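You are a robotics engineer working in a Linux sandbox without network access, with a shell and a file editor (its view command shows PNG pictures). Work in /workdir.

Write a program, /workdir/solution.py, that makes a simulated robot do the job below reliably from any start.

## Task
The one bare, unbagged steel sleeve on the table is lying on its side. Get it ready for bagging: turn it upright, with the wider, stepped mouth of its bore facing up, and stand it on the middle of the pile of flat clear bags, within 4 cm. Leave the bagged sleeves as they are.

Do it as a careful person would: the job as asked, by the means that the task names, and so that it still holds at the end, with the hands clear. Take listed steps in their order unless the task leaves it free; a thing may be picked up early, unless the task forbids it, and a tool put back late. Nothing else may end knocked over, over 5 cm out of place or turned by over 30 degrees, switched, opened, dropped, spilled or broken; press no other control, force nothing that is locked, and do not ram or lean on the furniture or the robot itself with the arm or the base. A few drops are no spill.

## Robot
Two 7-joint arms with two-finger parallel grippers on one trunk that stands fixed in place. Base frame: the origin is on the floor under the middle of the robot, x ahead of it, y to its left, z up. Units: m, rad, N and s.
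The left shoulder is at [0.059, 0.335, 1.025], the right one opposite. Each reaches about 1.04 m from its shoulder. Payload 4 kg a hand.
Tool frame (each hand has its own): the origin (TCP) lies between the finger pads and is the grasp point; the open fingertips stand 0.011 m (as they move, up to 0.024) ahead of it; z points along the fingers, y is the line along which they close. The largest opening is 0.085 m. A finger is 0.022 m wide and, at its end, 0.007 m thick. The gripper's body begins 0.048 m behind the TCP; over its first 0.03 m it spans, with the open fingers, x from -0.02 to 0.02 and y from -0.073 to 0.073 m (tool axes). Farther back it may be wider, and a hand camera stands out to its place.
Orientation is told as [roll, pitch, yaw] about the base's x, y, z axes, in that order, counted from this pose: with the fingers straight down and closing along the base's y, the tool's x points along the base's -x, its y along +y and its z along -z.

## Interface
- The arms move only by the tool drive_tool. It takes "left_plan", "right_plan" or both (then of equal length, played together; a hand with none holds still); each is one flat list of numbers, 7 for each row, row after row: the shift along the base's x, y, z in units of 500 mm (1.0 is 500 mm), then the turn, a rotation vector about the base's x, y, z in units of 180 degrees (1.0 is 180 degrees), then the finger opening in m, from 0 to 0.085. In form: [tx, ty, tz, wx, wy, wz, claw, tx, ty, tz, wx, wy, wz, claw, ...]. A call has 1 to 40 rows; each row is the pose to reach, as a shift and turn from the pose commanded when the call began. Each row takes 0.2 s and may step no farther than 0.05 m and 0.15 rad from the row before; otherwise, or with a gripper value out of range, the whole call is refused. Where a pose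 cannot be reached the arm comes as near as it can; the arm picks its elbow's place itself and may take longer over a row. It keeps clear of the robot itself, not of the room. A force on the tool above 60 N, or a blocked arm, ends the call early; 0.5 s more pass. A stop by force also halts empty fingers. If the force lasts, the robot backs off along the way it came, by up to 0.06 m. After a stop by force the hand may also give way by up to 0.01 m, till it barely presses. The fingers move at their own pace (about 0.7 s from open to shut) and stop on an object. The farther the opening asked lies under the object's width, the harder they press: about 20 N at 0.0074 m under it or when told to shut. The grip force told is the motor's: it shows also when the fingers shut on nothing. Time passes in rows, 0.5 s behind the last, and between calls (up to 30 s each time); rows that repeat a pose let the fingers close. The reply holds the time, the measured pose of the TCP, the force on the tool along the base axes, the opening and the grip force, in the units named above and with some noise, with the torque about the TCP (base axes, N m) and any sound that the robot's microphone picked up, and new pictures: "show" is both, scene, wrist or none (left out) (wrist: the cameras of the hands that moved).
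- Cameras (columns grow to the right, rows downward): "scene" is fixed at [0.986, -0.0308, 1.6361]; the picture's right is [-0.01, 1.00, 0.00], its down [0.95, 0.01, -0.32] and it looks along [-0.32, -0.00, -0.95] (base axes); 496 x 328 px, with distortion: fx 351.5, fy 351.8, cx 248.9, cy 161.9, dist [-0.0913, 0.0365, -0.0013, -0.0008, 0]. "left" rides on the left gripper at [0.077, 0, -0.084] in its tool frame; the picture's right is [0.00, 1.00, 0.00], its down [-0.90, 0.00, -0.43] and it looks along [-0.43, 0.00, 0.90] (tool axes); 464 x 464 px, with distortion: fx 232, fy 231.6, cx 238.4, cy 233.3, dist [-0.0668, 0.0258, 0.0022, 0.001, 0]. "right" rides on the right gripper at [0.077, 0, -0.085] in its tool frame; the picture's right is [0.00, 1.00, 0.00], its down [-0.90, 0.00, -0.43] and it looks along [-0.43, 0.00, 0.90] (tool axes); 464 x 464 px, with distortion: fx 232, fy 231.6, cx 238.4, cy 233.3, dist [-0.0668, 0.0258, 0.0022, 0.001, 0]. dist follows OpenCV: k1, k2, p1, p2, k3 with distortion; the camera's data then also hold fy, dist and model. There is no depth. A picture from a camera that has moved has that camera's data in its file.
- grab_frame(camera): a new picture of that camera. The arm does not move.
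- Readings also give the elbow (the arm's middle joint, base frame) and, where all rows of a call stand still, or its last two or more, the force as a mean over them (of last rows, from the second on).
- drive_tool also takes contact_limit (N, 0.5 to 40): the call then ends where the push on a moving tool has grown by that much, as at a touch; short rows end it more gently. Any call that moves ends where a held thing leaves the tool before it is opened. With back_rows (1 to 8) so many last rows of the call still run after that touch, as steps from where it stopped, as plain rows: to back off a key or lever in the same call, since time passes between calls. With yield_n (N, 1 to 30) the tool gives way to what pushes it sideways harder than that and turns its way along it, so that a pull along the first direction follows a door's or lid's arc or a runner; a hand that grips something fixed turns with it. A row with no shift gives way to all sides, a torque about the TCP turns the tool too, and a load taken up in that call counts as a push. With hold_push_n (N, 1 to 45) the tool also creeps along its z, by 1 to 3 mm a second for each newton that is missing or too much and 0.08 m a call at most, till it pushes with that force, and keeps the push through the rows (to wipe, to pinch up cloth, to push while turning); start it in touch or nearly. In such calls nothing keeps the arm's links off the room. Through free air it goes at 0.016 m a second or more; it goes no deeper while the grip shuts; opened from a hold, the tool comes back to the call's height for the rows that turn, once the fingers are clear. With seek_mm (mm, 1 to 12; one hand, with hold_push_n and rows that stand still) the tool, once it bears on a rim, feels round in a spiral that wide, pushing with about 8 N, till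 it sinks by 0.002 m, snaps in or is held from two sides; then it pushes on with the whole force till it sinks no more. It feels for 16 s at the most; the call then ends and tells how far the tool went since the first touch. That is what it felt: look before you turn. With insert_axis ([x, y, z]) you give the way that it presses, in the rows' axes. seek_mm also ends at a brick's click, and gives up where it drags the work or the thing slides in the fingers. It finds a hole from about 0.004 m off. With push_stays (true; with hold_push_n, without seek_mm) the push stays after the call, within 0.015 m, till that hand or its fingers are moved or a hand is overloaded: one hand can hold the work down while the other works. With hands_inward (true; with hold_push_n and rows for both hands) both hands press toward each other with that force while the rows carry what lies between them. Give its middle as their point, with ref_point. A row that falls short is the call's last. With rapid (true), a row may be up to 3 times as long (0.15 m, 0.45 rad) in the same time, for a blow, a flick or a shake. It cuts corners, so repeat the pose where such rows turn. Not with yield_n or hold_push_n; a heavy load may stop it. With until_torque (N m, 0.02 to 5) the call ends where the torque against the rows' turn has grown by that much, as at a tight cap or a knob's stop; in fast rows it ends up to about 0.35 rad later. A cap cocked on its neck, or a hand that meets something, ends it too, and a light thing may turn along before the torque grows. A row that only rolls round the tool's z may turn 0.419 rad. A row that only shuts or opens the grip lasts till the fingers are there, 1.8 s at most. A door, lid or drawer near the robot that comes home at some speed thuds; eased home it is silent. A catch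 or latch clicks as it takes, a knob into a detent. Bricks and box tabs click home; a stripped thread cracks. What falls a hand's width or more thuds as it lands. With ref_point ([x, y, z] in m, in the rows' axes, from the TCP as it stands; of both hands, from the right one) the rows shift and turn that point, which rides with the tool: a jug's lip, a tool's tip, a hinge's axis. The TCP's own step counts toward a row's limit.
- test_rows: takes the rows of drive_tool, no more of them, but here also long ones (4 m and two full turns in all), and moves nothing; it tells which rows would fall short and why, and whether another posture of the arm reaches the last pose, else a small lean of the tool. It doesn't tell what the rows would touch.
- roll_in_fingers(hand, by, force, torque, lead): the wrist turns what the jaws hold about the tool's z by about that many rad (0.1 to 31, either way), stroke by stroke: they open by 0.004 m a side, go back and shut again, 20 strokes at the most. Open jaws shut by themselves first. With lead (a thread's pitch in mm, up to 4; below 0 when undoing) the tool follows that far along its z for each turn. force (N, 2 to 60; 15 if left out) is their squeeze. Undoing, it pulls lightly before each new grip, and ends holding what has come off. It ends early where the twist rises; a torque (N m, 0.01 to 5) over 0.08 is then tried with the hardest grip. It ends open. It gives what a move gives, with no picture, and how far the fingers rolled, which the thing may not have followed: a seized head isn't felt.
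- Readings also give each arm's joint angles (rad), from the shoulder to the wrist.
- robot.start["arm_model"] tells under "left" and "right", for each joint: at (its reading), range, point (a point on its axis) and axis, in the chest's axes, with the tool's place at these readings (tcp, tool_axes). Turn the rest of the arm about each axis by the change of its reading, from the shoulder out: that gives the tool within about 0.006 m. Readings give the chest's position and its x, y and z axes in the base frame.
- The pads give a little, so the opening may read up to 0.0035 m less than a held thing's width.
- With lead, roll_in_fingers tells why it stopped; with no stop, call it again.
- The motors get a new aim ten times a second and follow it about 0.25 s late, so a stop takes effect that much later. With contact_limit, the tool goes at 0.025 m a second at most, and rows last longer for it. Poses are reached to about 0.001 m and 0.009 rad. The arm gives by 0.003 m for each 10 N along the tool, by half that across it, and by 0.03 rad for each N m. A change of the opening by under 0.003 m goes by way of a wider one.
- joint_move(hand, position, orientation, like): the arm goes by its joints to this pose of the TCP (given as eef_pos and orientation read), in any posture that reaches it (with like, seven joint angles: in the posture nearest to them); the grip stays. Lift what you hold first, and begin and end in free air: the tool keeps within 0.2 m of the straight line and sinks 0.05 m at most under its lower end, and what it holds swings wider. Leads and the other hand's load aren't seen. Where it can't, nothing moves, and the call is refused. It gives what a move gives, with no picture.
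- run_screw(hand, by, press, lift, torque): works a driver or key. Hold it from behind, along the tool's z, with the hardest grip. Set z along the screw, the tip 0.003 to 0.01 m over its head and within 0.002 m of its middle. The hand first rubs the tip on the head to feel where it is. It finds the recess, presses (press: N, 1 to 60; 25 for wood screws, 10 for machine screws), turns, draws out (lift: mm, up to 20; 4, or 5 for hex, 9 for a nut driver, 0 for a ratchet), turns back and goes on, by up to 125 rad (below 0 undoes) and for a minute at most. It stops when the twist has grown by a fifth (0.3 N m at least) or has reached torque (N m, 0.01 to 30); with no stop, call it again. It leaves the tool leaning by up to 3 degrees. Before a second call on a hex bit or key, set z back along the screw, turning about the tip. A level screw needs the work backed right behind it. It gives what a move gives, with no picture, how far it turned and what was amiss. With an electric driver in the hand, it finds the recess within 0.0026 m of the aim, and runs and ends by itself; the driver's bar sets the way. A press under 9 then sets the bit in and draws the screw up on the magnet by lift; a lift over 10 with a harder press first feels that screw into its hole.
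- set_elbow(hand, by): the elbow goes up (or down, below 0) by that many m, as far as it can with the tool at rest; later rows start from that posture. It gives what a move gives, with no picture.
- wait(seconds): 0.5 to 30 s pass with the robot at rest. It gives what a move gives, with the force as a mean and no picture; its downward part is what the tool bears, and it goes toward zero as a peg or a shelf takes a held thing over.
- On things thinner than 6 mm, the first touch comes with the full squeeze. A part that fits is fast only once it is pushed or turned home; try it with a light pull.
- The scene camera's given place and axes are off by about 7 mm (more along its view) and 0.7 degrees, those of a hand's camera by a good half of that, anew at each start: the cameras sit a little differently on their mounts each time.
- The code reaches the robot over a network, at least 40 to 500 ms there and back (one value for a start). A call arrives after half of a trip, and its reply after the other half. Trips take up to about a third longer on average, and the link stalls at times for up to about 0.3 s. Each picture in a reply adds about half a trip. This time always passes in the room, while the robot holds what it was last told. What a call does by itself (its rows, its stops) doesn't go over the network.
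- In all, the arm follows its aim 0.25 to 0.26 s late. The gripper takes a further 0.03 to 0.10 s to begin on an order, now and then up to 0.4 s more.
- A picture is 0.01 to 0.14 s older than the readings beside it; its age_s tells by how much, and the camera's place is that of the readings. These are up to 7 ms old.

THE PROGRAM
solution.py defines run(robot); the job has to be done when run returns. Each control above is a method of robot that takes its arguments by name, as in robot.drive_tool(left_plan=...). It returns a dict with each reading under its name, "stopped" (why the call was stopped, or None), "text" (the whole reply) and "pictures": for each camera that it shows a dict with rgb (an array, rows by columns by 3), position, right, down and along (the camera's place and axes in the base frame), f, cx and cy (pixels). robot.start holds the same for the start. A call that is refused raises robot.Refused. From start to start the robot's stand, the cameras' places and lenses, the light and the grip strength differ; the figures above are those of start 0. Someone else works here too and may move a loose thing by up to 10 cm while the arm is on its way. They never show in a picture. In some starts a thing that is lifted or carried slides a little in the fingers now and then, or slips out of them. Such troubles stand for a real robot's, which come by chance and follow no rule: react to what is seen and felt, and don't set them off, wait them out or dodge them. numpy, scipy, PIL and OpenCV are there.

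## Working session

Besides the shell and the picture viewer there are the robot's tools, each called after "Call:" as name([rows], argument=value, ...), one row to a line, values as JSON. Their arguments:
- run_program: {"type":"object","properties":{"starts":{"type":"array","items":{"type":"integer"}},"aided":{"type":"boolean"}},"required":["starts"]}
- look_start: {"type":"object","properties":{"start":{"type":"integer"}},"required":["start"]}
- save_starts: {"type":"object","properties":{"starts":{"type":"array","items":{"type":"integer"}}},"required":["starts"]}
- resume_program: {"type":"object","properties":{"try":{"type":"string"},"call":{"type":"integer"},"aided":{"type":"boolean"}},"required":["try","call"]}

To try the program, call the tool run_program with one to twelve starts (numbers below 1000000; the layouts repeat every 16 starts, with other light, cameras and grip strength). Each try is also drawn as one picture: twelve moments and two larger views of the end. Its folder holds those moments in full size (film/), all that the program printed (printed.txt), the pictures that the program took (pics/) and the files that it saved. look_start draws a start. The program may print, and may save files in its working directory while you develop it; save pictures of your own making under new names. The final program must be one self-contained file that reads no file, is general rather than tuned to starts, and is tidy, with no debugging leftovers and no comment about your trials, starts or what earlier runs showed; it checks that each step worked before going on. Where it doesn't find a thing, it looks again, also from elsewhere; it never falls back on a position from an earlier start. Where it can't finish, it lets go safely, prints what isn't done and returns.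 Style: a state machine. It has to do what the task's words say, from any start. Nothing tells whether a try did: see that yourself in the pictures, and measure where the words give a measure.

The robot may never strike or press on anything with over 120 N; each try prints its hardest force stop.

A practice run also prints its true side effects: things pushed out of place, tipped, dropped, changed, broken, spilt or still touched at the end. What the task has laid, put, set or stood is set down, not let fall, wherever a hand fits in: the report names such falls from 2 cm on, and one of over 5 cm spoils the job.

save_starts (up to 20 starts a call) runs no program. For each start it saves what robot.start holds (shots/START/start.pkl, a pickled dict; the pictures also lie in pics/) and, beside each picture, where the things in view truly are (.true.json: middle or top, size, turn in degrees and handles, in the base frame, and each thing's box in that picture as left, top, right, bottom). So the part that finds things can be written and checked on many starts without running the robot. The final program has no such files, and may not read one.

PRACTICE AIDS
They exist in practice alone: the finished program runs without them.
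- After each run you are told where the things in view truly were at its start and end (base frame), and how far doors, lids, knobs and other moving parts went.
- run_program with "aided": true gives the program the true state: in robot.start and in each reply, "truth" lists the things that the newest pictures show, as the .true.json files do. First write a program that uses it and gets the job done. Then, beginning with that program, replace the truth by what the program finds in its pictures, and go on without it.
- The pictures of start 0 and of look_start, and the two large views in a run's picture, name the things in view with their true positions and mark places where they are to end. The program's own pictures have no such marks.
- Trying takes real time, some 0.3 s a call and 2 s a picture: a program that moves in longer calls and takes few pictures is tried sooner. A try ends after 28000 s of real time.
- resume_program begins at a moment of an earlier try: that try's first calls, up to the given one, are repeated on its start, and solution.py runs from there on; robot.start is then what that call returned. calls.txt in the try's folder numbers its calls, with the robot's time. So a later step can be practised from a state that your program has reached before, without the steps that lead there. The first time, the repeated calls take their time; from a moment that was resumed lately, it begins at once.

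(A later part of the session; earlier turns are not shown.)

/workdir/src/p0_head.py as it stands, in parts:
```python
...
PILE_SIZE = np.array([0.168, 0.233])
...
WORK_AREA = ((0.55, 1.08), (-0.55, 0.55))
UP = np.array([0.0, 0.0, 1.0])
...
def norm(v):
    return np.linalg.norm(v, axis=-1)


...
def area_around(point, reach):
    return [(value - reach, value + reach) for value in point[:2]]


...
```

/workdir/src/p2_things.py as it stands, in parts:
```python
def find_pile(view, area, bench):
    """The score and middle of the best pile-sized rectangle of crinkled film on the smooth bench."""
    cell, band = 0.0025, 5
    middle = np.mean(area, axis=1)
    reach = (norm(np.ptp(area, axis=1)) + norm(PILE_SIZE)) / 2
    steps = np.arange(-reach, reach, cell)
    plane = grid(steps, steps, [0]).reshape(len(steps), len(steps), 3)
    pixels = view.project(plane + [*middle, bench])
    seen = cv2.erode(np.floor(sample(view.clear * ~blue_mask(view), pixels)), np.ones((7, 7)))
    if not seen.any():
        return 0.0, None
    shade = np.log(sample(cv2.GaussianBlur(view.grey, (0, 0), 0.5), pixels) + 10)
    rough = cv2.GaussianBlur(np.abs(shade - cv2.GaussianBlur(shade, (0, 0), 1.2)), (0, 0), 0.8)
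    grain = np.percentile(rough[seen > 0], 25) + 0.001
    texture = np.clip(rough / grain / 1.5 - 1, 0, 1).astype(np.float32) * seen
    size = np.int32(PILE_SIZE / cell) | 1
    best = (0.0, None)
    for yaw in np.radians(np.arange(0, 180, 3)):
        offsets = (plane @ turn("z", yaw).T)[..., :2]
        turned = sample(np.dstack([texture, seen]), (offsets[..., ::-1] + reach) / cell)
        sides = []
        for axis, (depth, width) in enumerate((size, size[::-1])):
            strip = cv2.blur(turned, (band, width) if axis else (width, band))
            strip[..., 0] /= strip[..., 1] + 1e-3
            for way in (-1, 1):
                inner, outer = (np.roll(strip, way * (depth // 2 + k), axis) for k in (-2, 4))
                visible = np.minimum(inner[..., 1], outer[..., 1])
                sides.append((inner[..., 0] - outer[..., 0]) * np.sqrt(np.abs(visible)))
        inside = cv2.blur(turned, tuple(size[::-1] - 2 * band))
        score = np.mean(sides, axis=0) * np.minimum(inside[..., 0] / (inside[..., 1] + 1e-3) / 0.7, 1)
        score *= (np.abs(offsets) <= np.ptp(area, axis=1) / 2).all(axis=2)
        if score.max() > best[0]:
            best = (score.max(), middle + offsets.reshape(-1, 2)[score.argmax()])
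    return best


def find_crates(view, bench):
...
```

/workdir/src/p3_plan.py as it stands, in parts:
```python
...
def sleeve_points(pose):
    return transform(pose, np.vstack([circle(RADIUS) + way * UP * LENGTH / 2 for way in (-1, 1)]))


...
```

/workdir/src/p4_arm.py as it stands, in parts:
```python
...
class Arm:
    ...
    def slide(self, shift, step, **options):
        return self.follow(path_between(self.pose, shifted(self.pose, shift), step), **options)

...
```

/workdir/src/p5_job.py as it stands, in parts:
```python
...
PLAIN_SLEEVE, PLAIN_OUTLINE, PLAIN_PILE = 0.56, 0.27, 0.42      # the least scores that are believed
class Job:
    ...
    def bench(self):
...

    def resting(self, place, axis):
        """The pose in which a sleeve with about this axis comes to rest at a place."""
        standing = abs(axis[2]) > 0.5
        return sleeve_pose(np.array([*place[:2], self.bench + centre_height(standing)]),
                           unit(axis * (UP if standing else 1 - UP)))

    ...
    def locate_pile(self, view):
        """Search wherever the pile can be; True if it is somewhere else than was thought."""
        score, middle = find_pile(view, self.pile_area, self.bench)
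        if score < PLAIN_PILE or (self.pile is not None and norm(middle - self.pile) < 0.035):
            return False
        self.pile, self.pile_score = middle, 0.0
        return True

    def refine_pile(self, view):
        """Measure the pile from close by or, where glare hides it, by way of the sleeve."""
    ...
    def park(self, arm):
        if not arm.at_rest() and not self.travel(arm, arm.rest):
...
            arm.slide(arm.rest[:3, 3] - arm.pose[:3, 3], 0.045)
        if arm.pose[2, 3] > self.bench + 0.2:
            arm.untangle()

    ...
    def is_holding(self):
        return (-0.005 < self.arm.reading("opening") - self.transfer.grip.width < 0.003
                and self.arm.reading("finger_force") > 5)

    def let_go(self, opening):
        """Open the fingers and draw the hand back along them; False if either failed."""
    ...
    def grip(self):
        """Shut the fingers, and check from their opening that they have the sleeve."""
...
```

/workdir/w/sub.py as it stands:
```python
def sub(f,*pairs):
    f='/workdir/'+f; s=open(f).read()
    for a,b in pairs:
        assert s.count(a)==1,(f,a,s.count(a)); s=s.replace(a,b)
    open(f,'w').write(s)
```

```bash
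cd /workdir; cat src/p5_*.py
```

```text
# ----------------------------------------------------------------------------- state machine

PLAIN_SLEEVE, PLAIN_OUTLINE, PLAIN_PILE = 0.56, 0.27, 0.42      # the least scores that are believed


class Job:
    """Each state is a method that returns the next one; `VISITS` bounds how often it may run."""

    VISITS = {"survey": 5, "inspect": 30, "plan": 16, "grip": 10, "carry": 50, "set_down": 14, "confirm": 4}

    def __init__(self, robot):
        self.robot = robot
        self.arms = [Arm(robot, side) for side in ("left", "right")]
        self.bench_heights = []                 # as measured by the sleeve's size in close views
        self.pile, self.pile_score, self.pile_area = None, 0.0, WORK_AREA
        self.crates, self.bagged = [], []
        self.sleeve = None                      # its pose when last seen or held
        self.sleeve_from_afar = None            # its pose as the scene camera has it
        self.leads, self.used_eyes = [], []     # where to look next, and where from it was tried
        self.transfer = self.route = None
        self.blocked = []                       # (arm, tool pose) that a carry failed to reach
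        self.roll, self.stages = 0.0, []        # the carry's whole roll, and its (tool pose, roll) to come
        self.held = None                        # the sleeve in the tool frame while it is gripped
        self.placed_off_middle = None           # how far from the pile's middle it was meant to stand
        self.trouble = "the sleeve was not found"

    def run(self):
        state, visits = self.survey, Counter()
        while state is not None:
            name = state.__name__
            visits[name] += 1
            if visits[name] > self.VISITS.get(name, np.inf):
                state = self.give_up
                continue
            try:
                state = state()
            except self.robot.Refused as refusal:
                print(f"The robot refused a move: {refusal}")
                state = None if state == self.give_up else self.give_up

    # What is known of the bench.

    @property
    def bench(self):
        return float(np.median(self.bench_heights or [BENCH_GUESS]))

    def resting(self, place, axis):
        """The pose in which a sleeve with about this axis comes to rest at a place."""
        standing = abs(axis[2]) > 0.5
        return sleeve_pose(np.array([*place[:2], self.bench + centre_height(standing)]),
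                           unit(axis * (UP if standing else 1 - UP)))

    def room(self, with_sleeve=False):
        obstacles = self.crates + [prism(pose[:3, 3] + circle(BAGGED_RADIUS, 16), BAGGED_HEIGHT)
                                   for pose in self.bagged]
        if with_sleeve and self.sleeve is not None:
            points = sleeve_points(self.sleeve)
            obstacles.append(prism(points, np.ptp(points[:, 2])))
        return Room(self.bench, obstacles)

    def sightings(self, view, area, limit):
        found = [sighting for standing in (False, True)
                 for sighting in find_sleeves(view, area, self.bench, standing, limit)]
        return [s for s in found if all(outside(crate, s.pose[:3, 3]) > 0 for crate in self.crates)]

    def credit(self, sighting):
        """How surely a sighting is of the bare sleeve; less so where a bagged one was seen to stand."""
        taken = any(norm((sighting.pose - pose)[:2, 3]) < 0.025 for pose in self.bagged)
        return sighting.bareness - 0.15 * (taken and stands(sighting.pose))

    def note_bagged(self, view, area, bare):
        """Remember the standing sleeves other than the `bare` ones, and mask them all in the view."""
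        for pose in bare:
            view.hide(sleeve_points(pose))
        seen = []
        if view.eye[2] > self.bench + 0.15:     # from lower down, glints on the film look like rims
            sightings = sorted(find_sleeves(view, area, self.bench, True, 12), key=lambda s: -s.outline)
            seen = [s.pose for s in sightings if s.outline > PLAIN_OUTLINE
                    and abs(s.pose[2, 3] - self.bench - LENGTH / 2) < 0.012]
        known, self.bagged = self.bagged, []
        for pose in seen + known:
            if all(norm((pose - other)[:2, 3]) > 0.045 for other in self.bagged + bare):
                self.bagged.append(pose)
                view.hide(sleeve_points(pose))

    def locate_pile(self, view):
        """Search wherever the pile can be; True if it is somewhere else than was thought."""
        score, middle = find_pile(view, self.pile_area, self.bench)
        if score < PLAIN_PILE or (self.pile is not None and norm(middle - self.pile) < 0.035):
            return False
        self.pile, self.pile_score = middle, 0.0
        return True

    def refine_pile(self, view):
        """Measure the pile from close by or, where glare hides it, by way of the sleeve."""
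        score, middle = find_pile(view, area_around(self.pile, 0.025), self.bench)
        if score > max(self.pile_score, PLAIN_PILE):
            self.pile, self.pile_score, self.pile_area = middle, score, area_around(middle, 0.13)
        elif self.sleeve_from_afar is not None and not self.pile_score:
            error = (self.sleeve - self.sleeve_from_afar)[:2, 3]
            self.pile = self.pile + error * (norm(error) < 0.025)
        self.sleeve_from_afar = None

    def overview(self):
        view = View(self.robot.grab_frame(camera="scene")["pictures"]["scene"])
        for arm in self.arms:
            arm.hide_in(view)
        return view

    def observe(self, view, expected):
        """Search a hand's view about the expected pose; the bare sleeve's sighting, or None."""
        self.used_eyes.append(view.eye)
        sightings = self.sightings(view, area_around(expected[:3, 3], 0.22), 6) + [examine(view, expected)]
        best = max(sightings, key=self.credit)
        if self.credit(best) < PLAIN_SLEEVE:
            return None
        centre, axis = best.pose[:3, 3], best.pose[:3, 2]
        if best.mouth_known and best.outline > 0.45:
            self.bench_heights.append(centre[2] - centre_height(stands(best.pose)))
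        self.sleeve = self.resting(centre, axis)
        self.note_bagged(view, area_around(centre, 0.22), [best.pose])
        return best

    def is_ready(self):
        return (self.placed_off_middle is not None and self.sleeve[2, 2] > 0.7
                and norm(self.sleeve[:2, 3] - self.pile) < self.placed_off_middle + 0.015)

    # Moves that several states share.

    def free_routes(self, arm, end):
        """Paths for the empty hand, over whatever is in the way."""
        room = self.room(with_sleeve=True)
        return [room.raised(path_between(arm.pose, end, 0.045, roll), hand_points(OPEN), 0.02, 0.02) + [end]
                for roll in arm.rolls(arm.pose, end)]

    def travel(self, arm, end):
        route = next(filter(arm.can_follow, self.free_routes(arm, end)), None)
        return route is not None and arm.follow(route, OPEN)

    def park(self, arm):
        if not arm.at_rest() and not self.travel(arm, arm.rest):
            arm.slide(UP * max(0, self.bench + 0.21 - arm.pose[2, 3]), 0.03)
            arm.slide(arm.rest[:3, 3] - arm.pose[:3, 3], 0.045)
        if arm.pose[2, 3] > self.bench + 0.2:
            arm.untangle()

    def work_with(self, arm):
        self.arm = arm
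        for other in self.arms:
            if other.is_twisted() or not (other is arm or other.at_rest()):
                self.park(other)

    def carry_path(self, start, end, roll, held):
        points = np.vstack([hand_points(self.transfer.grip.width), sleeve_points(held)])
        return self.room().raised([start] + path_between(start, end, 0.02, roll), points, CARRY_GAP, 0.005)

    def carry_stages(self, roll):
        """The carry's path and its two stages, split at the stop that lets the sleeve stay lowest."""
        _, _, grip, pick, place = self.transfer
        options = []
        for part, detour in itertools.product((0.5, 0, 1), [np.zeros(3), *circle(0.025, 6), *circle(0.06, 6)]):
            stop = make_pose(pose_between(pick, place, roll, part)[:3, :3], (pick + place)[:3, 3] / 2 + detour)
            stages = [(stop, part * roll), (place, (1 - part) * roll)]
            path = self.carry_path(pick, *stages[0], grip.pose) + self.carry_path(stop, *stages[1], grip.pose)
            height = max(pose[2, 3] for pose in path)
            options.append((height + 0.2 * norm(detour) + 0.015 * abs(part - 0.5), path, stages))
        return min(options, key=lambda option: option[0])[1:]

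    def is_holding(self):
        return (-0.005 < self.arm.reading("opening") - self.transfer.grip.width < 0.003
                and self.arm.reading("finger_force") > 5)

    def let_go(self, opening):
        """Open the fingers and draw the hand back along them; False if either failed."""
        arm = self.arm
        if self.held is not None:
            self.sleeve, self.held = arm.pose @ self.held, None
        for _ in range(3):
            arm.set_fingers(opening)
            if arm.reading("opening") > opening - 0.003:
                return arm.follow(path_between(arm.pose, backed_off(arm.pose), 0.015))
        return False

    def lower(self):
        """Ease the held sleeve down until it bears on something; its height over the bench then."""
        def height():
            return sleeve_points(self.arm.pose @ self.held)[:, 2].min() - self.bench

        self.arm.slide(-UP * (max(height(), 0) + 0.012), 0.002, contact_limit=5)
        return height()

    # The states.

    def survey(self):
        """Find the pile, the obstacles and likely sleeves with the scene camera."""
        if self.used_eyes:
            for arm in self.arms:
                self.park(arm)
        view = self.overview()
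        self.crates = [prism(footprint, CRATE_HEIGHT)
                       for source in [view] + [arm.first_view for arm in self.arms]
                       for footprint in find_crates(source, self.bench)]
        self.locate_pile(view)
        near = np.mean(WORK_AREA, axis=1) if self.pile is None else self.pile
        sightings = sorted(self.sightings(view, WORK_AREA, 7),
                           key=lambda s: 0.6 * norm(s.pose[:2, 3] - near) - s.bareness)
        likely = [s.pose for s in sightings[:1] if s.bareness > 0.45]
        self.bagged = []
        self.note_bagged(view, area_around(near, 0.3), likely)
        sweep = [self.resting(near + offset, UP) for offset in ((0, 0), (0.05, -0.3), (0, 0.15))]
        self.leads, self.sleeve_from_afar = likely + sweep, next(iter(likely), None)
        return self.inspect

    def inspect(self):
        """Take a hand camera to the next lead."""
        if not self.leads:
            return self.survey
        lead = self.leads[0]
        options = viewpoints(self.arms, lead[:3, 3], lead[:3, 2], self.used_eyes, self.room(with_sleeve=True))
        for arm, pose in options[:60:4]:
            self.work_with(arm)
            if self.travel(arm, pose):
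                return self.judge
        self.leads.pop(0)
        return self.inspect

    def judge(self):
        """See from where the hand is how the sleeve lies, and what is left to do."""
        view, _ = self.arm.look()
        sighting = self.observe(view, self.leads.pop(0))
        if self.pile is None and not self.locate_pile(view):
            self.trouble = "the pile of bags was not found"
            return self.inspect
        if sighting is None:
            self.trouble = "the bare sleeve was not found"
            return self.inspect
        self.refine_pile(view)
        self.leads = [self.sleeve]
        if not sighting.mouth_known:
            self.trouble = "the stepped mouth could not be made out"
            return self.inspect
        self.used_eyes = self.used_eyes[-1:]
        return self.confirm if self.is_ready() else self.plan

    def plan(self):
        """Choose the cheapest pick and place that the arm can really follow."""
        self.trouble = "no safe grip on the sleeve is in reach"
        room = self.room()
        offsets = np.vstack([circle(0, 1), circle(0.006, 4), circle(0.012, 6), circle(0.022, 8)])[:, :2]
        goals = [(self.resting(self.pile + offset, UP), 2e4 * offset @ offset) for offset in offsets]
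        spot = max(self.pile + grid((-0.04, 0, 0.04), (0, -0.05, 0.05)),
                   key=lambda place: min([outside(obstacle, place) for obstacle in room.obstacles] + [0.1]))
        rests = [self.resting(spot, axis) for axis in circle(1)]
        out_of_reach = list(self.blocked)
        for transfer in plan_transfers(self.arms, self.sleeve, goals, rests, room):
            arm, pick, place = transfer.arm, transfer.pick, transfer.place
            if any(arm is other and alike(pose, failed, 0.03, 0.08)
                   for other, failed in out_of_reach for pose in (pick, place)):
                continue
            if len(out_of_reach) > 40:
                break
            self.work_with(arm)
            self.transfer = transfer
            routes = [route for route in self.free_routes(arm, backed_off(pick)) if arm.can_follow(route + [pick])]
            for route, roll in itertools.product(routes, arm.rolls(pick, place)):
                path, self.stages = self.carry_stages(roll)
                if arm.can_follow(route + path + [place]):
                    self.route, self.roll = route, roll
                    return self.approach
            out_of_reach.append((arm, place if routes else pick))
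        return self.survey

    def approach(self):
        """Go close, make sure that the sleeve is still there, and ease the fingers round it."""
        self.trouble = "the hand could not get round the sleeve"
        _, arm, grip, pick, place = self.transfer
        planned = self.sleeve
        if not arm.follow(self.route, grip.opening):
            return self.inspect
        sighting = self.observe(arm.look()[0], planned)
        self.leads = [self.sleeve]
        shift = (self.sleeve - planned)[:3, 3]
        if sighting is None or norm(shift) > 0.02 or abs(self.sleeve[:3, 2] @ planned[:3, 2]) < 0.98:
            return self.inspect
        self.sleeve, pick = (shifted(pose, shift * sighting.exact) for pose in (planned, pick))
        if self.room().gaps(np.array([pick, place]), hand_points(grip.opening))[1].min() < -0.003:
            return self.plan
        if (arm.follow([backed_off(pick)])
                and arm.slide(pick[:3, 3] - arm.pose[:3, 3], 0.01, contact_limit=8)):
            return self.grip
        return self.recover

    def grip(self):
        """Shut the fingers, and check from their opening that they have the sleeve."""
        self.trouble = "the sleeve could not be held"
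        self.placed_off_middle = None
        self.arm.set_fingers(self.transfer.grip.width - SQUEEZE)
        if not self.is_holding():
            return self.recover
        self.held = self.transfer.grip.pose
        self.arm.slide(UP * CARRY_GAP, 0.005)
        return self.carry

    def carry(self):
        """See how the sleeve sits in the fingers, and take it one stage nearer to its place."""
        if not self.is_holding():
            return self.recover
        _, arm, grip, _, place = self.transfer
        score, held = fit_held(*arm.look(), self.held)
        if score > 0.5 and not alike(held, self.held, 0.004, 0.1):
            self.held, self.stages = held, self.stages or [(place, 0.0)]
        if not self.stages:
            return self.set_down
        stop, roll = self.stages.pop(0)
        path = self.carry_path(arm.pose, stop @ grip.pose @ np.linalg.inv(self.held), roll, self.held)
        if arm.follow(path, tolerance=0.016):
            return self.carry
        return self.put_back if self.is_holding() else self.recover

    def put_back(self):
        """The way or the place is blocked: return the sleeve to where it was picked up."""
        self.trouble = "the way to the pile's middle is blocked"
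        pick = self.transfer.pick
        if self.transfer.place is pick:
            return self.give_up
        self.blocked.append((self.arm, self.transfer.place))
        self.transfer = self.transfer._replace(place=pick)
        self.stages = [(pick, -roll_between(pick, self.arm.pose, self.roll / 2))]
        return self.carry

    def set_down(self):
        """Lower the sleeve until the bench takes its weight."""
        self.trouble = "the sleeve could not be set down"
        height = self.lower()
        if not self.is_holding():
            return self.recover
        if not self.arm.reply["stopped"]:
            return self.set_down
        return self.release if height < 0.025 else self.put_back

    def release(self):
        """Let go, and have the result judged."""
        target = self.transfer.place @ self.transfer.grip.pose
        if not self.let_go(self.transfer.grip.width + 0.011):
            return self.recover
        self.placed_off_middle = min(norm(target[:2, 3] - self.pile), 0.02)
        self.leads = [target] * 2
        return self.judge

    def recover(self):
        """After a touch, a missed grip or a slip: free the hand and look for the sleeve again."""
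        self.let_go(self.transfer.grip.opening)
        self.leads = [self.resting(self.sleeve[:3, 3], self.sleeve[:3, 2])]
        return self.inspect

    def confirm(self):
        """Take the hand away, and see that the pile and the sleeve are still where they were."""
        self.park(self.arm)
        view = self.overview()
        standing = find_sleeves(view, area_around(self.sleeve[:3, 3], 0.03), self.bench, True, 2)
        in_place = any(sighting.outline > PLAIN_OUTLINE for sighting in standing)
        hidden = sample(view.clear, view.project(sleeve_points(self.sleeve)[None])).mean() < 0.9
        return self.finish if not self.locate_pile(view) and (in_place or hidden) else self.inspect

    def finish(self):
        print("Done: the sleeve stands on the middle of the pile, stepped mouth up.")

    def give_up(self):
        print(f"Not done: the sleeve is not known to stand mouth up on the pile's middle; {self.trouble}.")
        if self.held is not None:
            self.lower()
            self.let_go(self.transfer.grip.opening)
        self.park(self.arm)


def run(robot):
    Job(robot).run()
```

```bash
cd /workdir/w; cat sub.py; cat pm.py; cat > e1.py <<'EOF'
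from sub import sub
sub('src/p2_things.py',
('''    """The score and middle of the best pile-sized rectangle of crinkled film on the smooth bench."""
''','''    """The score and middle of the best pile-sized rectangle of crinkled film on the smooth bench.

    Of two that match about equally, the one nearer to the area's middle is taken.
    """
'''),
('''    best = (0.0, None)
''','''    matches = []
'''),
('''        score *= (np.abs(offsets) <= np.ptp(area, axis=1) / 2).all(axis=2)
        if score.max() > best[0]:
            best = (score.max(), middle + offsets.reshape(-1, 2)[score.argmax()])
    return best
''','''        score *= (np.abs(offsets) <= np.ptp(area, axis=1) / 2).all(axis=2)
        rank = score * (1 - 0.8 * norm(offsets))
        best = np.unravel_index(rank.argmax(), rank.shape)
        matches.append((rank[best], score[best], middle + offsets[best]))
    return max(matches, key=lambda match: match[0])[1:]
'''))
sub('src/p5_job.py',
('''    def refine_pile(self, view):
        """Measure the pile from close by or, where glare hides it, by way of the sleeve."""
        score, middle = find_pile(view, area_around(self.pile, 0.025), self.bench)
        if score > max(self.pile_score, PLAIN_PILE):
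            self.pile, self.pile_score, self.pile_area = middle, score, area_around(middle, 0.13)
        elif self.sleeve_from_afar is not None and not self.pile_score:
            error = (self.sleeve - self.sleeve_from_afar)[:2, 3]
            self.pile = self.pile + error * (norm(error) < 0.025)
        self.sleeve_from_afar = None
''','''    def measure_pile(self, view):
        """Measure the pile from close by or, where glare hides it, by way of the sleeve."""
        if not self.pile_is_sure():
            self.locate_pile(view)
        if self.pile is None:
            return
        score, middle = find_pile(view, area_around(self.pile, 0.025), self.bench)
        if score > max(self.pile_score, PLAIN_PILE):
            self.pile, self.pile_score = middle, score
        elif not self.pile_score and self.sleeve is not None and self.sleeve_from_afar is not None:
            error = (self.sleeve - self.sleeve_from_afar)[:2, 3]
            self.pile, self.sleeve_from_afar = self.pile + error * (norm(error) < 0.025), None
        if self.pile_is_sure():
            self.pile_area = area_around(self.pile, 0.13)

    def pile_is_sure(self):
        """Whether a hand camera has seen the pile, or the sleeve on it."""
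        if self.pile is None or self.sleeve is None:
            return self.pile_score > 0
        return self.pile_score > 0 or norm(self.sleeve[:2, 3] - self.pile) < norm(PILE_SIZE) / 2
'''),
('''        if self.pile is None and not self.locate_pile(view):
            self.trouble = "the pile of bags was not found"
            return self.inspect
        if sighting is None:
            self.trouble = "the bare sleeve was not found"
            return self.inspect
        self.refine_pile(view)
''','''        self.measure_pile(view)
        if sighting is None:
            self.trouble = "the bare sleeve was not found"
            return self.inspect
        if not self.pile_is_sure():
            self.trouble = "the pile of bags was not found"
            return self.inspect
'''),
('''        near = np.mean(WORK_AREA, axis=1) if self.pile is None else self.pile
''','''        middle = np.mean(WORK_AREA, axis=1)
        near = middle if self.pile is None else self.pile
'''),
('''        sweep = [self.resting(near + offset, UP) for offset in ((0, 0), (0.05, -0.3), (0, 0.15))]
''','''        sweep = [self.resting(place, UP) for place in (near, middle + (0.1, -0.25), middle + (0.05, 0.2))]
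'''),
('''        """Ease the held sleeve down until it bears on something; its height over the bench then."""
        def height():
            return sleeve_points(self.arm.pose @ self.held)[:, 2].min() - self.bench

        self.arm.slide(-UP * (max(height(), 0) + 0.012), 0.002, contact_limit=5)
        return height()
''','''        """Ease the held sleeve down; True if it has come to bear on something."""
        self.arm.slide(-UP * (max(self.held_height(), 0) + 0.03), 0.002, contact_limit=5)
        return bool(self.arm.reply["stopped"])
'''),
('''    def lower(self):
''','''    def held_height(self):
        return sleeve_points(self.arm.pose @ self.held)[:, 2].min() - self.bench

    def lower(self):
'''),
('''        height = self.lower()
        if not self.is_holding():
            return self.recover
        if not self.arm.reply["stopped"]:
            return self.set_down
        return self.release if height < 0.025 else self.put_back
''','''        bears = self.lower()
        if not self.is_holding():
            return self.recover
        return self.release if bears and self.held_height() < 0.025 else self.put_back
'''),
('''            self.lower()
            self.let_go(self.transfer.grip.opening)
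        self.park(self.arm)
''','''            if not self.lower() and self.is_holding():
                print("The hand keeps the sleeve, as there is nothing under it to set it on.")
                return
            self.let_go(self.transfer.grip.opening)
        self.park(self.arm)
'''),
('"carry": 50, "set_down": 14, "confirm": 4}','"carry": 50, "confirm": 4}'),
)
EOF
python3 e1.py; cat trace.py; cat sum.sh
```

```text
def sub(f,*pairs):
    f='/workdir/'+f; s=open(f).read()
    for a,b in pairs:
        assert s.count(a)==1,(f,a,s.count(a)); s=s.replace(a,b)
    open(f,'w').write(s)
from lib import *
from multiprocessing import Pool
def one(d):
    if 'shots' in d:
        st=shot(int(d.split('/')[-1])); j=Job(Fake(st)); j.robot.pic=st['pictures']['scene']; v=j.overview()
    else:
        p=json.load(open(d+'/pics/000_scene.json')); p['rgb']=cv2.imread(d+'/pics/000_scene.png')[:,:,::-1]; v=View(p)
    s,m=find_pile(v,WORK_AREA,0.77)
    f=max([find_pile(v,a,0.77) for a in (((.55,1.08),(-.55,m[1]-.12)),((.55,1.08),(m[1]+.12,.55)),((.55,m[0]-.1),(-.2,.3)),((m[0]+.1,1.08),(-.2,.3)))],key=lambda x:x[0])
    return round(float(s),2),round(float(f[0]),2),m.round(2).tolist(),f[1].round(2).tolist()
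D=sorted(glob.glob('../shots/*'))+sorted(glob.glob('../runs/00[89]_*')+glob.glob('../runs/012_*'))
R=Pool(2).map(one,D)
print('true',sorted(r[0] for r in R)); print('false',sorted(r[1] for r in R)); print(sorted(R,key=lambda r:r[0]-r[1])[:5]); print(np.ptp([r[2] for r in R],axis=0))


import pickle, sys, time, traceback
np.set_printoptions(precision=3, suppress=True, linewidth=200)
LOG=[]
def _d(P): return '%s a/t/r %s'%(P[:3,3].round(3),np.degrees([np.arctan2(P[1,2],P[0,2]),np.arccos(np.clip(-P[2,2],-1,1)),roll_of(P)]).round())
def _wrap(name):
    f=getattr(Job,name)
    @functools.wraps(f)
    def g(s):
        n=f(s); a=s.arm; x=''
        if name in('survey','judge','approach'): x='pile %s %.2f bench %.4f bagged %d crates %d'%(s.pile,s.pile_score,s.bench,len(s.bagged),len(s.crates))
        if name=='survey': x+=' lead %s %s'%(s.leads[0][:3,3],s.leads[0][:3,2])
        if name=='plan' and s.transfer: t=s.transfer; x='cost %.2f ax %s pick %s place %s roll %.2f'%(t.cost,t.grip.pose[:3,2].round(2),_d(t.pick),_d(t.place),s.roll)
        if name in('inspect','carry','set_down','recover','grip'): x=_d(a.pose)+' op %.4f F %s j3 %.2f j7 %.2f'%(a.reading('opening'),a.reading('ft_force'),a.reading('joint angles')[2],a.reading('joint angles')[6])
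        print('[%.0f] %s(%s)->%s %s %s'%(a.reply['time_s'],name,a.side[0],n and n.__name__,x,a.reply.get('stopped') or ''),flush=True)
        return n
    setattr(Job,name,g)
for _n in 'survey inspect judge plan approach grip carry set_down release put_back recover confirm finish give_up'.split(): _wrap(_n)
_obs=Job.observe
def _o(s,v,e):
    b=_obs(s,v,e); print('    saw',b and ('%.2f %.2f %s %s'%b[:4],b.pose[:3,3],b.pose[:3,2])); return b
Job.observe=_o
_fh=fit_held
def fit_held(v,t,h):
    r=_fh(v,t,h); print('    held %.2f'%r[0],((r[1]-h)[:3,3]*1e3).round(1),np.degrees(turn_between(h,r[1])[1]).round(1)); return r
_cf=Arm.can_follow
def _c(a,p):
    stride=1+len(p)//36
    try: t=a.robot.test_rows(**a.plan(p[::-stride][::-1],a.opening))['text']
    except a.robot.Refused as e: t='fall short REFUSED %s'%e
    r='fall short' not in t
    if not r: print('    cannot',a.side,_d(p[-1]),len(p),t.replace('\n',' | ')[:400])
    return r
Arm.can_follow=_c
_fo=Arm.follow
def _f(a,p,*x,**k):
    r=_fo(a,p,*x,**k)
    if not r and 'contact_limit' not in k: print('    short',a.side,_d(p[-1]),'at',_d(a.pose),a.reply['stopped'],a.reading('joint angles'))
    if 'sound' in a.reply['text'].lower() or 'thud' in a.reply['text'].lower(): print('    SOUND',[l for l in a.reply['text'].splitlines() if 'sound' in l.lower() or 'thud' in l.lower()])
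    return r
Arm.follow=_f
_lk=Arm.look
def _l(a):
    v,t=_lk(a); LOG.append(dict(cam=a.side,pic=v.lens,pose=v.pose,clear=v.clear>0,tool=t)); return v,t
Arm.look=_l
def prepare(job): pass
def run(robot):
    out=sys.stdout; sys.stdout=open('out.txt','w')
    try:
        job=Job(robot); prepare(job); job.run()
    except Exception: traceback.print_exc(file=sys.stdout); print('CRASH',file=out)
    finally:
        pickle.dump(LOG,open('log.pkl','wb')); sys.stdout.flush(); sys.stdout=out
for d in /workdir/runs/$1_*; do echo "$(basename $d): $(grep -oE '^\[[0-9]+\] [a-z_]+\([lr]\)' $d/out.txt | sed -E 's/^\[[0-9]+\] //; s/\(([lr])\)/.\1/' | tr '\n' ' ' | sed -E 's/(survey|judge|carry|release|confirm|finish|set_down|approach|plan)\.[lr]/\1/g') cannot=$(grep -c cannot $d/out.txt)"; grep -E "^    short|SOUND|Not done|Error|refused|left the tool|saw None" $d/out.txt | cut -c1-220; grep held $d/out.txt | tr -d '[]' | awk '$1=="held" && ($3*$3+$5*$5>25 || $6!=0 || $2<0.6)'; done
```

```bash
cd /workdir/w; cat > e2.py <<'EOF'
from sub import sub
sub('src/p5_job.py',
('''    def measure_pile(self, view):''','''    def measure_pile(self, view, sighting):'''),
('''        elif not self.pile_score and self.sleeve is not None and self.sleeve_from_afar is not None:
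            error = (self.sleeve - self.sleeve_from_afar)[:2, 3]
            self.pile, self.sleeve_from_afar = self.pile + error * (norm(error) < 0.025), None
''','''        elif not self.pile_score and sighting is not None and from_afar is not None:
            error = (self.sleeve - from_afar)[:2, 3]
            self.pile = self.pile + error * (norm(error) < 0.025)
'''),
('''        if not self.pile_is_sure():
            self.locate_pile(view)
''','''        from_afar, self.sleeve_from_afar = self.sleeve_from_afar, None
        if not self.pile_is_sure():
            self.locate_pile(view)
'''),
('''        self.measure_pile(view)
''','''        self.measure_pile(view, sighting)
'''))
EOF
python3 e2.py; export OMP_NUM_THREADS=1; head -20 lib.py; time python3 pm.py; cd ..; cat src/p[0-9]_*.py w/trace.py > solution.py
```

```text
import sys,glob,pickle,json,time
sys.path.insert(0,'/workdir/w')
from mont import mont
exec(''.join(open(f).read() for f in sorted(glob.glob('/workdir/src/p[0-9]_*.py'))))
np.set_printoptions(precision=3,suppress=True,linewidth=200)
def tool_of(r,h): return make_pose(turn('xyz',r[h+'_orientation'])@FINGERS_DOWN,r[h+'_eef_pos'])
def shot(s):
    d=pickle.load(open(f'/workdir/shots/{s}/start.pkl','rb')); d['truth']=json.load(open(f'/workdir/shots/{s}/pics/000_scene.true.json'))['things']; return d
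def tr(r,name='bare steel sleeve'):
    l=[x for x in r['truth'] if x['name']==name]; return l[0] if l else None
def hview(r,h,off):
    v=View(r['pictures'][h]);t=tool_of(r,h);v.pose=shifted(v.pose,t[:3,:3]@off)
    B=hand_boxes(r[h+'_opening'])
    for b in B[:1]+B[5:]: v.hide(transform(t,grid(*b)))
    return v
def draw(v,poses,k=2,im=None,col=(0,0,255)):
    if im is None: im=cv2.resize((v.rgb[:,:,::-1]*(0.6+0.4*v.clear[...,None])).astype(np.uint8),None,fx=k,fy=k,interpolation=cv2.INTER_CUBIC)
    for P in poses:
        p,s,seen=outline(P[None,:3,3],P[None,:3,2],v.eye,32)
        for u in v.project(p[seen]): cv2.circle(im,(int(u[0]*k+k/2),int(u[1]*k+k/2)),1 if k>2 else 0,col,-1)
true [0.48, 0.51, 0.52, 0.53, 0.53, 0.54, 0.55, 0.55, 0.56, 0.56, 0.56, 0.56, 0.58, 0.58, 0.59, 0.6, 0.6, 0.6, 0.61, 0.61, 0.61, 0.62, 0.62, 0.62, 0.62, 0.63, 0.63, 0.63, 0.63, 0.64, 0.64, 0.64, 0.64, 0.64, 0.64, 0.64, 0.65, 0.65, 0.65, 0.65, 0.66, 0.66, 0.66, 0.67, 0.67, 0.67, 0.67, 0.68, 0.69, 0.69, 0.69, 0.69, 0.7, 0.7, 0.7, 0.71, 0.71, 0.71, 0.72, 0.72, 0.73, 0.73, 0.73]
false [0.24, 0.29, 0.33, 0.34, 0.35, 0.35, 0.35, 0.36, 0.37, 0.38, 0.38, 0.38, 0.38, 0.38, 0.38, 0.39, 0.39, 0.39, 0.4, 0.4, 0.4, 0.4, 0.41, 0.41, 0.41, 0.42, 0.42, 0.42, 0.42, 0.42, 0.42, 0.43, 0.43, 0.43, 0.43, 0.43, 0.43, 0.44, 0.44, 0.44, 0.44, 0.45, 0.45, 0.45, 0.46, 0.46, 0.46, 0.46, 0.46, 0.47, 0.47, 0.47, 0.48, 0.49, 0.49, 0.5, 0.51, 0.54, 0.55, 0.55, 0.56, 0.57, 0.58]
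[(0.55, 0.56, [0.87, 0.06], [0.6, -0.37]), (0.59, 0.55, [0.88, 0.02], [0.62, -0.43]), (0.48, 0.41, [0.87, 0.02], [0.8, -0.53]), (0.56, 0.48, [0.81, 0.01], [0.55, -0.46]), (0.51, 0.41, [0.86, 0.07], [0.81, -0.48])]
[0.09 0.08]
real	2m24.860s
user	4m43.775s
sys	0m2.737s
```

```bash
cd /workdir; cat src/p[0-9]_*.py w/trace.py > solution.py; cat >> solution.py <<'EOF'
_fp=find_pile
_N=[0]
def find_pile(v,a,b):
    _N[0]+=1
    if _N[0]==1: return 0.6,np.array([0.6,-0.37])
    return _fp(v,a,b)
EOF
```

```text
(no output)
```

Call:
run_program(starts=[0,1,2])

```text
start 0: the program ran to its end; ended at 77 s after 29 calls; force stops 0; side effects: none; picture: runs/020_start0/film.png
truly, at the start (base frame, m): bare steel sleeve middle [0.868, 0.009, 0.802], turned -103.0 degrees; pile of clear bags top [0.872, 0.038, 0.768], turned -96.0 degrees; bagged steel sleeve middle [0.872, 0.326, 0.804], turned -160.0 degrees; bagged steel sleeve middle [0.884, 0.291, 0.804], turned -160.0 degrees; bagged steel sleeve middle [0.859, 0.36, 0.804], turned -128.0 degrees; bagged steel sleeve middle [0.891, 0.118, 0.785], turned -90.0 degrees; bagged steel sleeve middle [0.846, 0.394, 0.804], turned -160.0 degrees; counter's clear key middle [0.753, -0.478, 0.794], slid to -0.0 (shut 0.0, open 0.002); bagged steel sleeve middle [0.834, 0.429, 0.804], turned 20.0 degrees; flat clear bag middle [0.873, 0.039, 0.766]; flat clear bag middle [0.87, 0.017, 0.768]; flat clear bag middle [0.868, 0.006, 0.767]; bagged steel sleeve middle [0.821, 0.463, 0.804], turned 52.0 degrees; counter's plus key middle [0.753, -0.512, 0.794], slid to -0.0 (shut 0.0, open 0.002)
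truly, at the end (base frame, m): bare steel sleeve middle [0.87, 0.033, 0.786], turned 145.0 degrees; pile of clear bags top [0.872, 0.038, 0.768], turned -96.0 degrees; counter's clear key middle [0.753, -0.478, 0.794], slid to -0.0 (shut 0.0, open 0.002); counter's plus key middle [0.753, -0.512, 0.794], slid to -0.0 (shut 0.0, open 0.002); piece counter middle [0.775, -0.495, 0.779], turned -90.0 degrees
truly, parts that move: counter's clear key slides from 0 (shut) to 2 (open) mm: -0 at the start, -0 to -0 on the way, -0 at the end; counter's plus key slides from 0 (shut) to 2 (open) mm: -0 at the start, -0 to -0 on the way, -0 at the end

start 1: the program ran to its end; ended at 113 s after 51 calls; force stops 0; side effects: none; picture: runs/020_start1/film.png
truly, at the start (base frame, m): bare steel sleeve middle [0.868, 0.059, 0.802], turned -103.0 degrees; pile of clear bags top [0.872, 0.088, 0.768], turned -96.0 degrees; counter's clear key middle [0.753, -0.428, 0.794], slid to -0.0 (shut 0.0, open 0.002); counter's plus key middle [0.753, -0.462, 0.794], slid to -0.0 (shut 0.0, open 0.002); piece counter middle [0.775, -0.445, 0.779], turned -90.0 degrees; bagged steel sleeve middle [0.891, 0.168, 0.785], turned -90.0 degrees; bagged steel sleeve middle [0.885, 0.341, 0.804], turned -160.0 degrees; bagged steel sleeve middle [0.872, 0.376, 0.804], turned -160.0 degrees; bagged steel sleeve middle [0.859, 0.41, 0.804], turned -128.0 degrees
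truly, at the end (base frame, m): bare steel sleeve middle [0.869, 0.073, 0.786], turned 117.0 degrees; pile of clear bags top [0.872, 0.088, 0.768], turned -96.0 degrees; counter's clear key middle [0.753, -0.428, 0.794], slid to -0.0 (shut 0.0, open 0.002); counter's plus key middle [0.753, -0.462, 0.794], slid to -0.0 (shut 0.0, open 0.002); piece counter middle [0.775, -0.445, 0.779], turned -90.0 degrees
truly, parts that move: counter's clear key slides from 0 (shut) to 2 (open) mm: -0 at the start, -0 to -0 on the way, -0 at the end; counter's plus key slides from 0 (shut) to 2 (open) mm: -0 at the start, -0 to -0 on the way, -0 at the end

start 2: the program ran to its end; ended at 67 s after 29 calls; force stops 0; side effects: none; picture: runs/020_start2/film.png
truly, at the start (base frame, m): bare steel sleeve middle [0.818, 0.009, 0.802], turned -103.0 degrees; pile of clear bags top [0.822, 0.038, 0.768], turned -96.0 degrees; bagged steel sleeve middle [0.834, 0.291, 0.804], turned -160.0 degrees; bagged steel sleeve middle [0.822, 0.326, 0.804], turned -160.0 degrees; bagged steel sleeve middle [0.841, 0.118, 0.785], turned -90.0 degrees; counter's clear key middle [0.703, -0.478, 0.794], slid to -0.0 (shut 0.0, open 0.002); bagged steel sleeve middle [0.809, 0.36, 0.804], turned -128.0 degrees; bagged steel sleeve middle [0.796, 0.394, 0.804], turned -160.0 degrees; flat clear bag middle [0.823, 0.039, 0.766]; flat clear bag middle [0.82, 0.017, 0.768]; flat clear bag middle [0.818, 0.006, 0.767]; bagged steel sleeve middle [0.784, 0.429, 0.804], turned 20.0 degrees; counter's plus key middle [0.703, -0.512, 0.794], slid to -0.0 (shut 0.0, open 0.002); piece counter middle [0.725, -0.495, 0.779], turned -90.0 degrees; bagged steel sleeve middle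 [0.771, 0.463, 0.804], turned 52.0 degrees; bagged steel sleeve middle [0.758, 0.497, 0.804], turned -160.0 degrees
truly, at the end (base frame, m): bare steel sleeve middle [0.818, 0.03, 0.786], turned 136.0 degrees; pile of clear bags top [0.822, 0.038, 0.768], turned -96.0 degrees; counter's clear key middle [0.703, -0.478, 0.794], slid to -0.0 (shut 0.0, open 0.002); counter's plus key middle [0.703, -0.512, 0.794], slid to -0.0 (shut 0.0, open 0.002); piece counter middle [0.725, -0.495, 0.779], turned -90.0 degrees; bagged steel sleeve middle [0.771, 0.463, 0.804], turned 52.0 degrees; bagged steel sleeve middle [0.784, 0.429, 0.804], turned 20.0 degrees; bagged steel sleeve middle [0.758, 0.497, 0.804], turned -160.0 degrees; bagged steel sleeve middle [0.796, 0.394, 0.804], turned -160.0 degrees; bagged steel sleeve middle [0.809, 0.36, 0.804], turned -128.0 degrees; bagged steel sleeve middle [0.822, 0.326, 0.804], turned -160.0 degrees
truly, parts that move: counter's clear key slides from 0 (shut) to 2 (open) mm: -0 at the start, -0 to -0 on the way, -0 at the end; counter's plus key slides from 0 (shut) to 2 (open) mm: -0 at the start, -0 to -0 on the way, -0 at the end
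```

```bash
cd /workdir; bash w/sum.sh 020; cut -c1-200 runs/020_start1/out.txt; head -8 runs/020_start0/out.txt | cut -c1-200
```

```text
020_start0: survey inspect.l judge plan approach grip.r carry carry carry set_down release judge confirm finish  cannot=0
020_start1: survey inspect.l judge plan approach grip.l carry carry carry set_down release judge confirm finish  cannot=17
020_start2: survey inspect.l judge plan approach grip.r carry carry carry set_down release judge confirm finish  cannot=0
[0] survey(l)->inspect pile [ 0.6  -0.37] 0.00 bench 0.7700 bagged 0 crates 2 lead [0.865 0.055 0.804] [-0.973  0.231  0.   ] 
[13] inspect(l)->judge [0.785 0.077 0.956] a/t/r [-15.  30.  -0.] op 0.0853 F [-0.2, -0.2, -0.3] j3 -0.78 j7 2.34 
    saw ('0.72 0.48 True True', array([0.867, 0.058, 0.802]), array([-0.98,  0.2 ,  0.  ]))
[13] judge(l)->plan pile [0.867 0.078] 0.64 bench 0.7683 bagged 2 crates 2 
    cannot left [0.872 0.081 0.79 ] a/t/r [ 30.  55. 150.] 54 left hand would fall short: row 24, 25, 26, 27 (row 24: joint 7 at its end (1 is at the shoulder); short by 0.002 m and 2.635 rad; another
    cannot left [0.872 0.081 0.79 ] a/t/r [ 30.  55. 150.] 40 left hand would fall short: row 9, 10, 11, 12, 13, 14, 15, 16, 17, 18, 19, 20 (row 9: joint 7 at its end (1 is at the shoulder); short by 
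    cannot left [0.873 0.074 0.79 ] a/t/r [ 23.  55. 157.] 52 left hand would fall short: row 24 (row 24: joint 4 at its end (1 is at the shoulder); short by 0.003 m and 2.356 rad; another posture of 
    cannot left [0.873 0.074 0.79 ] a/t/r [ 23.  55. 157.] 40 left hand would fall short: row 9, 10, 11, 12, 13, 14, 15, 16, 17, 18, 19, 20 (row 9: joint 7 at its end (1 is at the shoulder); short by 
    cannot left [0.872 0.081 0.79 ] a/t/r [ 30.  50. 150.] 53 left hand would fall short: row 24, 25, 26, 27 (row 24: joint 7 at its end (1 is at the shoulder); short by 0.003 m and 2.618 rad; another
    cannot left [0.872 0.081 0.79 ] a/t/r [ 30.  50. 150.] 39 left hand would fall short: row 10, 11, 12, 13, 14, 15, 16, 17, 18, 19, 20 (row 10: joint 7 at its end (1 is at the shoulder); short by 0.
    cannot left [0.872 0.074 0.79 ] a/t/r [ 23.  50. 157.] 51 left hand would fall short: row 24, 25, 26 (row 24: joint 7 at its end (1 is at the shoulder); short by 0.002 m and 2.531 rad; another pos
    cannot left [0.872 0.074 0.79 ] a/t/r [ 23.  50. 157.] 41 left hand would fall short: row 10, 11, 12, 13, 14, 15, 16, 17, 18, 19, 20, 21 (row 10: joint 7 at its end (1 is at the shoulder); short b
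    cannot left [0.873 0.081 0.789] a/t/r [ 30.  60. 150.] 56 left hand would fall short: row 25 (row 25: joint 4 at its end (1 is at the shoulder); short by 0.004 m and 2.513 rad; another posture of 
    cannot left [0.873 0.081 0.789] a/t/r [ 30.  60. 150.] 42 left hand would fall short: row 9, 10, 11, 12, 13, 14, 15, 16, 17, 18, 19, 20, 21 (row 9: joint 7 at its end (1 is at the shoulder); short
    cannot left [0.872 0.074 0.791] a/t/r [ 23.  45. 157.] 52 left hand would fall short: row 24, 25, 26 (row 24: joint 7 at its end (1 is at the shoulder); short by 0.002 m and 2.513 rad; another pos
    cannot left [0.872 0.074 0.791] a/t/r [ 23.  45. 157.] 40 left hand would fall short: row 10, 11, 12, 13, 14, 15, 16, 17, 18, 19, 20 (row 10: joint 7 at its end (1 is at the shoulder); short by 0.
    cannot left [0.872 0.08  0.791] a/t/r [ 30.  45. 150.] 54 left hand would fall short: row 24, 25, 26, 27 (row 24: joint 7 at its end (1 is at the shoulder); short by 0.002 m and 2.583 rad; another
    cannot left [0.872 0.08  0.791] a/t/r [ 30.  45. 150.] 40 left hand would fall short: row 10, 11, 12, 13, 14, 15, 16, 17, 18, 19, 20 (row 10: joint 7 at its end (1 is at the shoulder); short by 0.
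    cannot left [0.871 0.074 0.791] a/t/r [ 23.  40. 157.] 53 left hand would fall short: row 25, 26, 27 (row 25: joint 7 at its end (1 is at the shoulder); short by 0.002 m and 2.531 rad; another pos
[13] plan(l)->approach cost 2.68 ax [ 0.64  0.   -0.77] pick [0.862 0.059 0.798] a/t/r [-12.  50.  12.] place [0.871 0.074 0.791] a/t/r [ 23.  40. 157.] roll 2.55 
    saw ('0.82 0.67 True True', array([0.868, 0.058, 0.802]), array([-0.967,  0.253,  0.   ]))
[68] approach(l)->grip pile [0.867 0.078] 0.64 bench 0.7683 bagged 2 crates 2 
[71] grip(l)->carry [0.863 0.061 0.801] a/t/r [-12.  50.  12.] op 0.0678 F [-0.1, 0.3, -4.0] j3 -0.14 j7 1.35 
    held 0.86 [-2.  -0.  -0.2] 0.0
[77] carry(l)->carry [0.867 0.066 0.823] a/t/r [ 4. 44. 85.] op 0.0678 F [0.4, 0.4, -3.1] j3 0.91 j7 1.40 
    held 0.80 [-4.  -0.   0.7] 0.0
[83] carry(l)->carry [0.873 0.074 0.802] a/t/r [ 23.  40. 157.] op 0.0678 F [0.3, 0.8, -2.7] j3 1.01 j7 2.31 
    held 0.88 [ 2.5  0.4 -0.4] 0.0
[83] carry(l)->set_down [0.873 0.074 0.802] a/t/r [ 23.  40. 157.] op 0.0678 F [0.3, 0.8, -2.7] j3 1.01 j7 2.31 
[87] set_down(l)->release [0.874 0.075 0.791] a/t/r [ 23.  40. 157.] op 0.0678 F [-0.3, -0.7, -1.4] j3 1.02 j7 2.29 stopped in row 13 (left hand): the force on the tool changed by as much as was asked
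[92] release(l)->judge  
    saw ('0.88 0.73 True True', array([0.868, 0.074, 0.783]), array([0., 0., 1.]))
[92] judge(l)->confirm pile [0.867 0.078] 0.64 bench 0.7683 bagged 3 crates 2 
    cannot left [0.438 0.335 1.025] a/t/r [  0.   0. -29.] 39 left hand would fall short: row 7, 8, 9, 10, 11, 12, 13, 14, 15, 16, 17, 18, 19, 20 (row 7: joint 5, 7 at its end (1 is at the shoulder); 
    cannot left [0.438 0.335 1.025] a/t/r [  0.   0. -29.] 41 left hand would fall short: row 20, 21 (row 20: joint 5, 7 at its end (1 is at the shoulder); short by 0.01 m and 2.862 rad; another postu
[112] confirm(l)->finish  
Done: the sleeve stands on the middle of the pile, stepped mouth up.
[112] finish(l)->None  
[0] survey(l)->inspect pile [ 0.6  -0.37] 0.00 bench 0.7700 bagged 0 crates 1 lead [0.866 0.004 0.804] [-0.976  0.216  0.   ] 
[13] inspect(l)->judge [0.794 0.048 0.951] a/t/r [-30.  30.   0.] op 0.0850 F [-0.6, 0.6, 0.2] j3 -0.74 j7 2.50 
    saw ('0.72 0.49 True True', array([0.867, 0.009, 0.802]), array([-0.983,  0.185,  0.   ]))
[13] judge(l)->plan pile [0.867 0.03 ] 0.62 bench 0.7683 bagged 4 crates 1 
[9] plan(r)->approach cost 1.01 ax [ 0.71  0.   -0.71] pick [0.862 0.01  0.797] a/t/r [-11.  45.  11.] place [0.871 0.034 0.791] a/t/r [ 45.  45. 135.] roll 2.17 
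    saw ('0.76 0.61 True True', array([0.868, 0.009, 0.802]), array([-0.973,  0.231,  0.   ]))
[42] approach(r)->grip pile [0.867 0.03 ] 0.62 bench 0.7682 bagged 4 crates 1 
[46] grip(r)->carry [0.864 0.009 0.803] a/t/r [-11.  45.  11.] op 0.0677 F [-0.4, -0.1, -2.8] j3 -0.40 j7 1.81 
```

```bash
cd /workdir; cat src/p[0-9]_*.py > /tmp/s.py; awk 'length>120{print FILENAME":"FNR": "length}' /tmp/s.py; python3 -m pyflakes /tmp/s.py 2>&1 | head; python3 - <<'EOF'
import re,ast,collections
s=open('/tmp/s.py').read(); t=ast.parse(s)
c=collections.Counter(re.findall(r'[A-Za-z_]\w*',s))
names=set()
for n in ast.walk(t):
    if isinstance(n,(ast.FunctionDef,ast.ClassDef)): names.add(n.name)
    if isinstance(n,ast.Name) and isinstance(n.ctx,ast.Store): names.add(n.id)
    if isinstance(n,ast.Attribute) and isinstance(n.ctx,ast.Store): names.add(n.attr)
print([n for n in names if c[n]<2])
for f in ast.walk(t):
    if isinstance(f,ast.FunctionDef):
        st={n.id for n in ast.walk(f) if isinstance(n,ast.Name) and isinstance(n.ctx,ast.Store)}|{a.arg for a in f.args.args}
        ld={n.id for n in ast.walk(f) if isinstance(n,ast.Name) and isinstance(n.ctx,ast.Load)}
        u=st-ld-{'_','self'}
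        if u: print(f.name,u)
EOF
cat src/p[0-9]_*.py w/trace.py > solution.py
```

```text
python3.13: No module named pyflakes
[]
```

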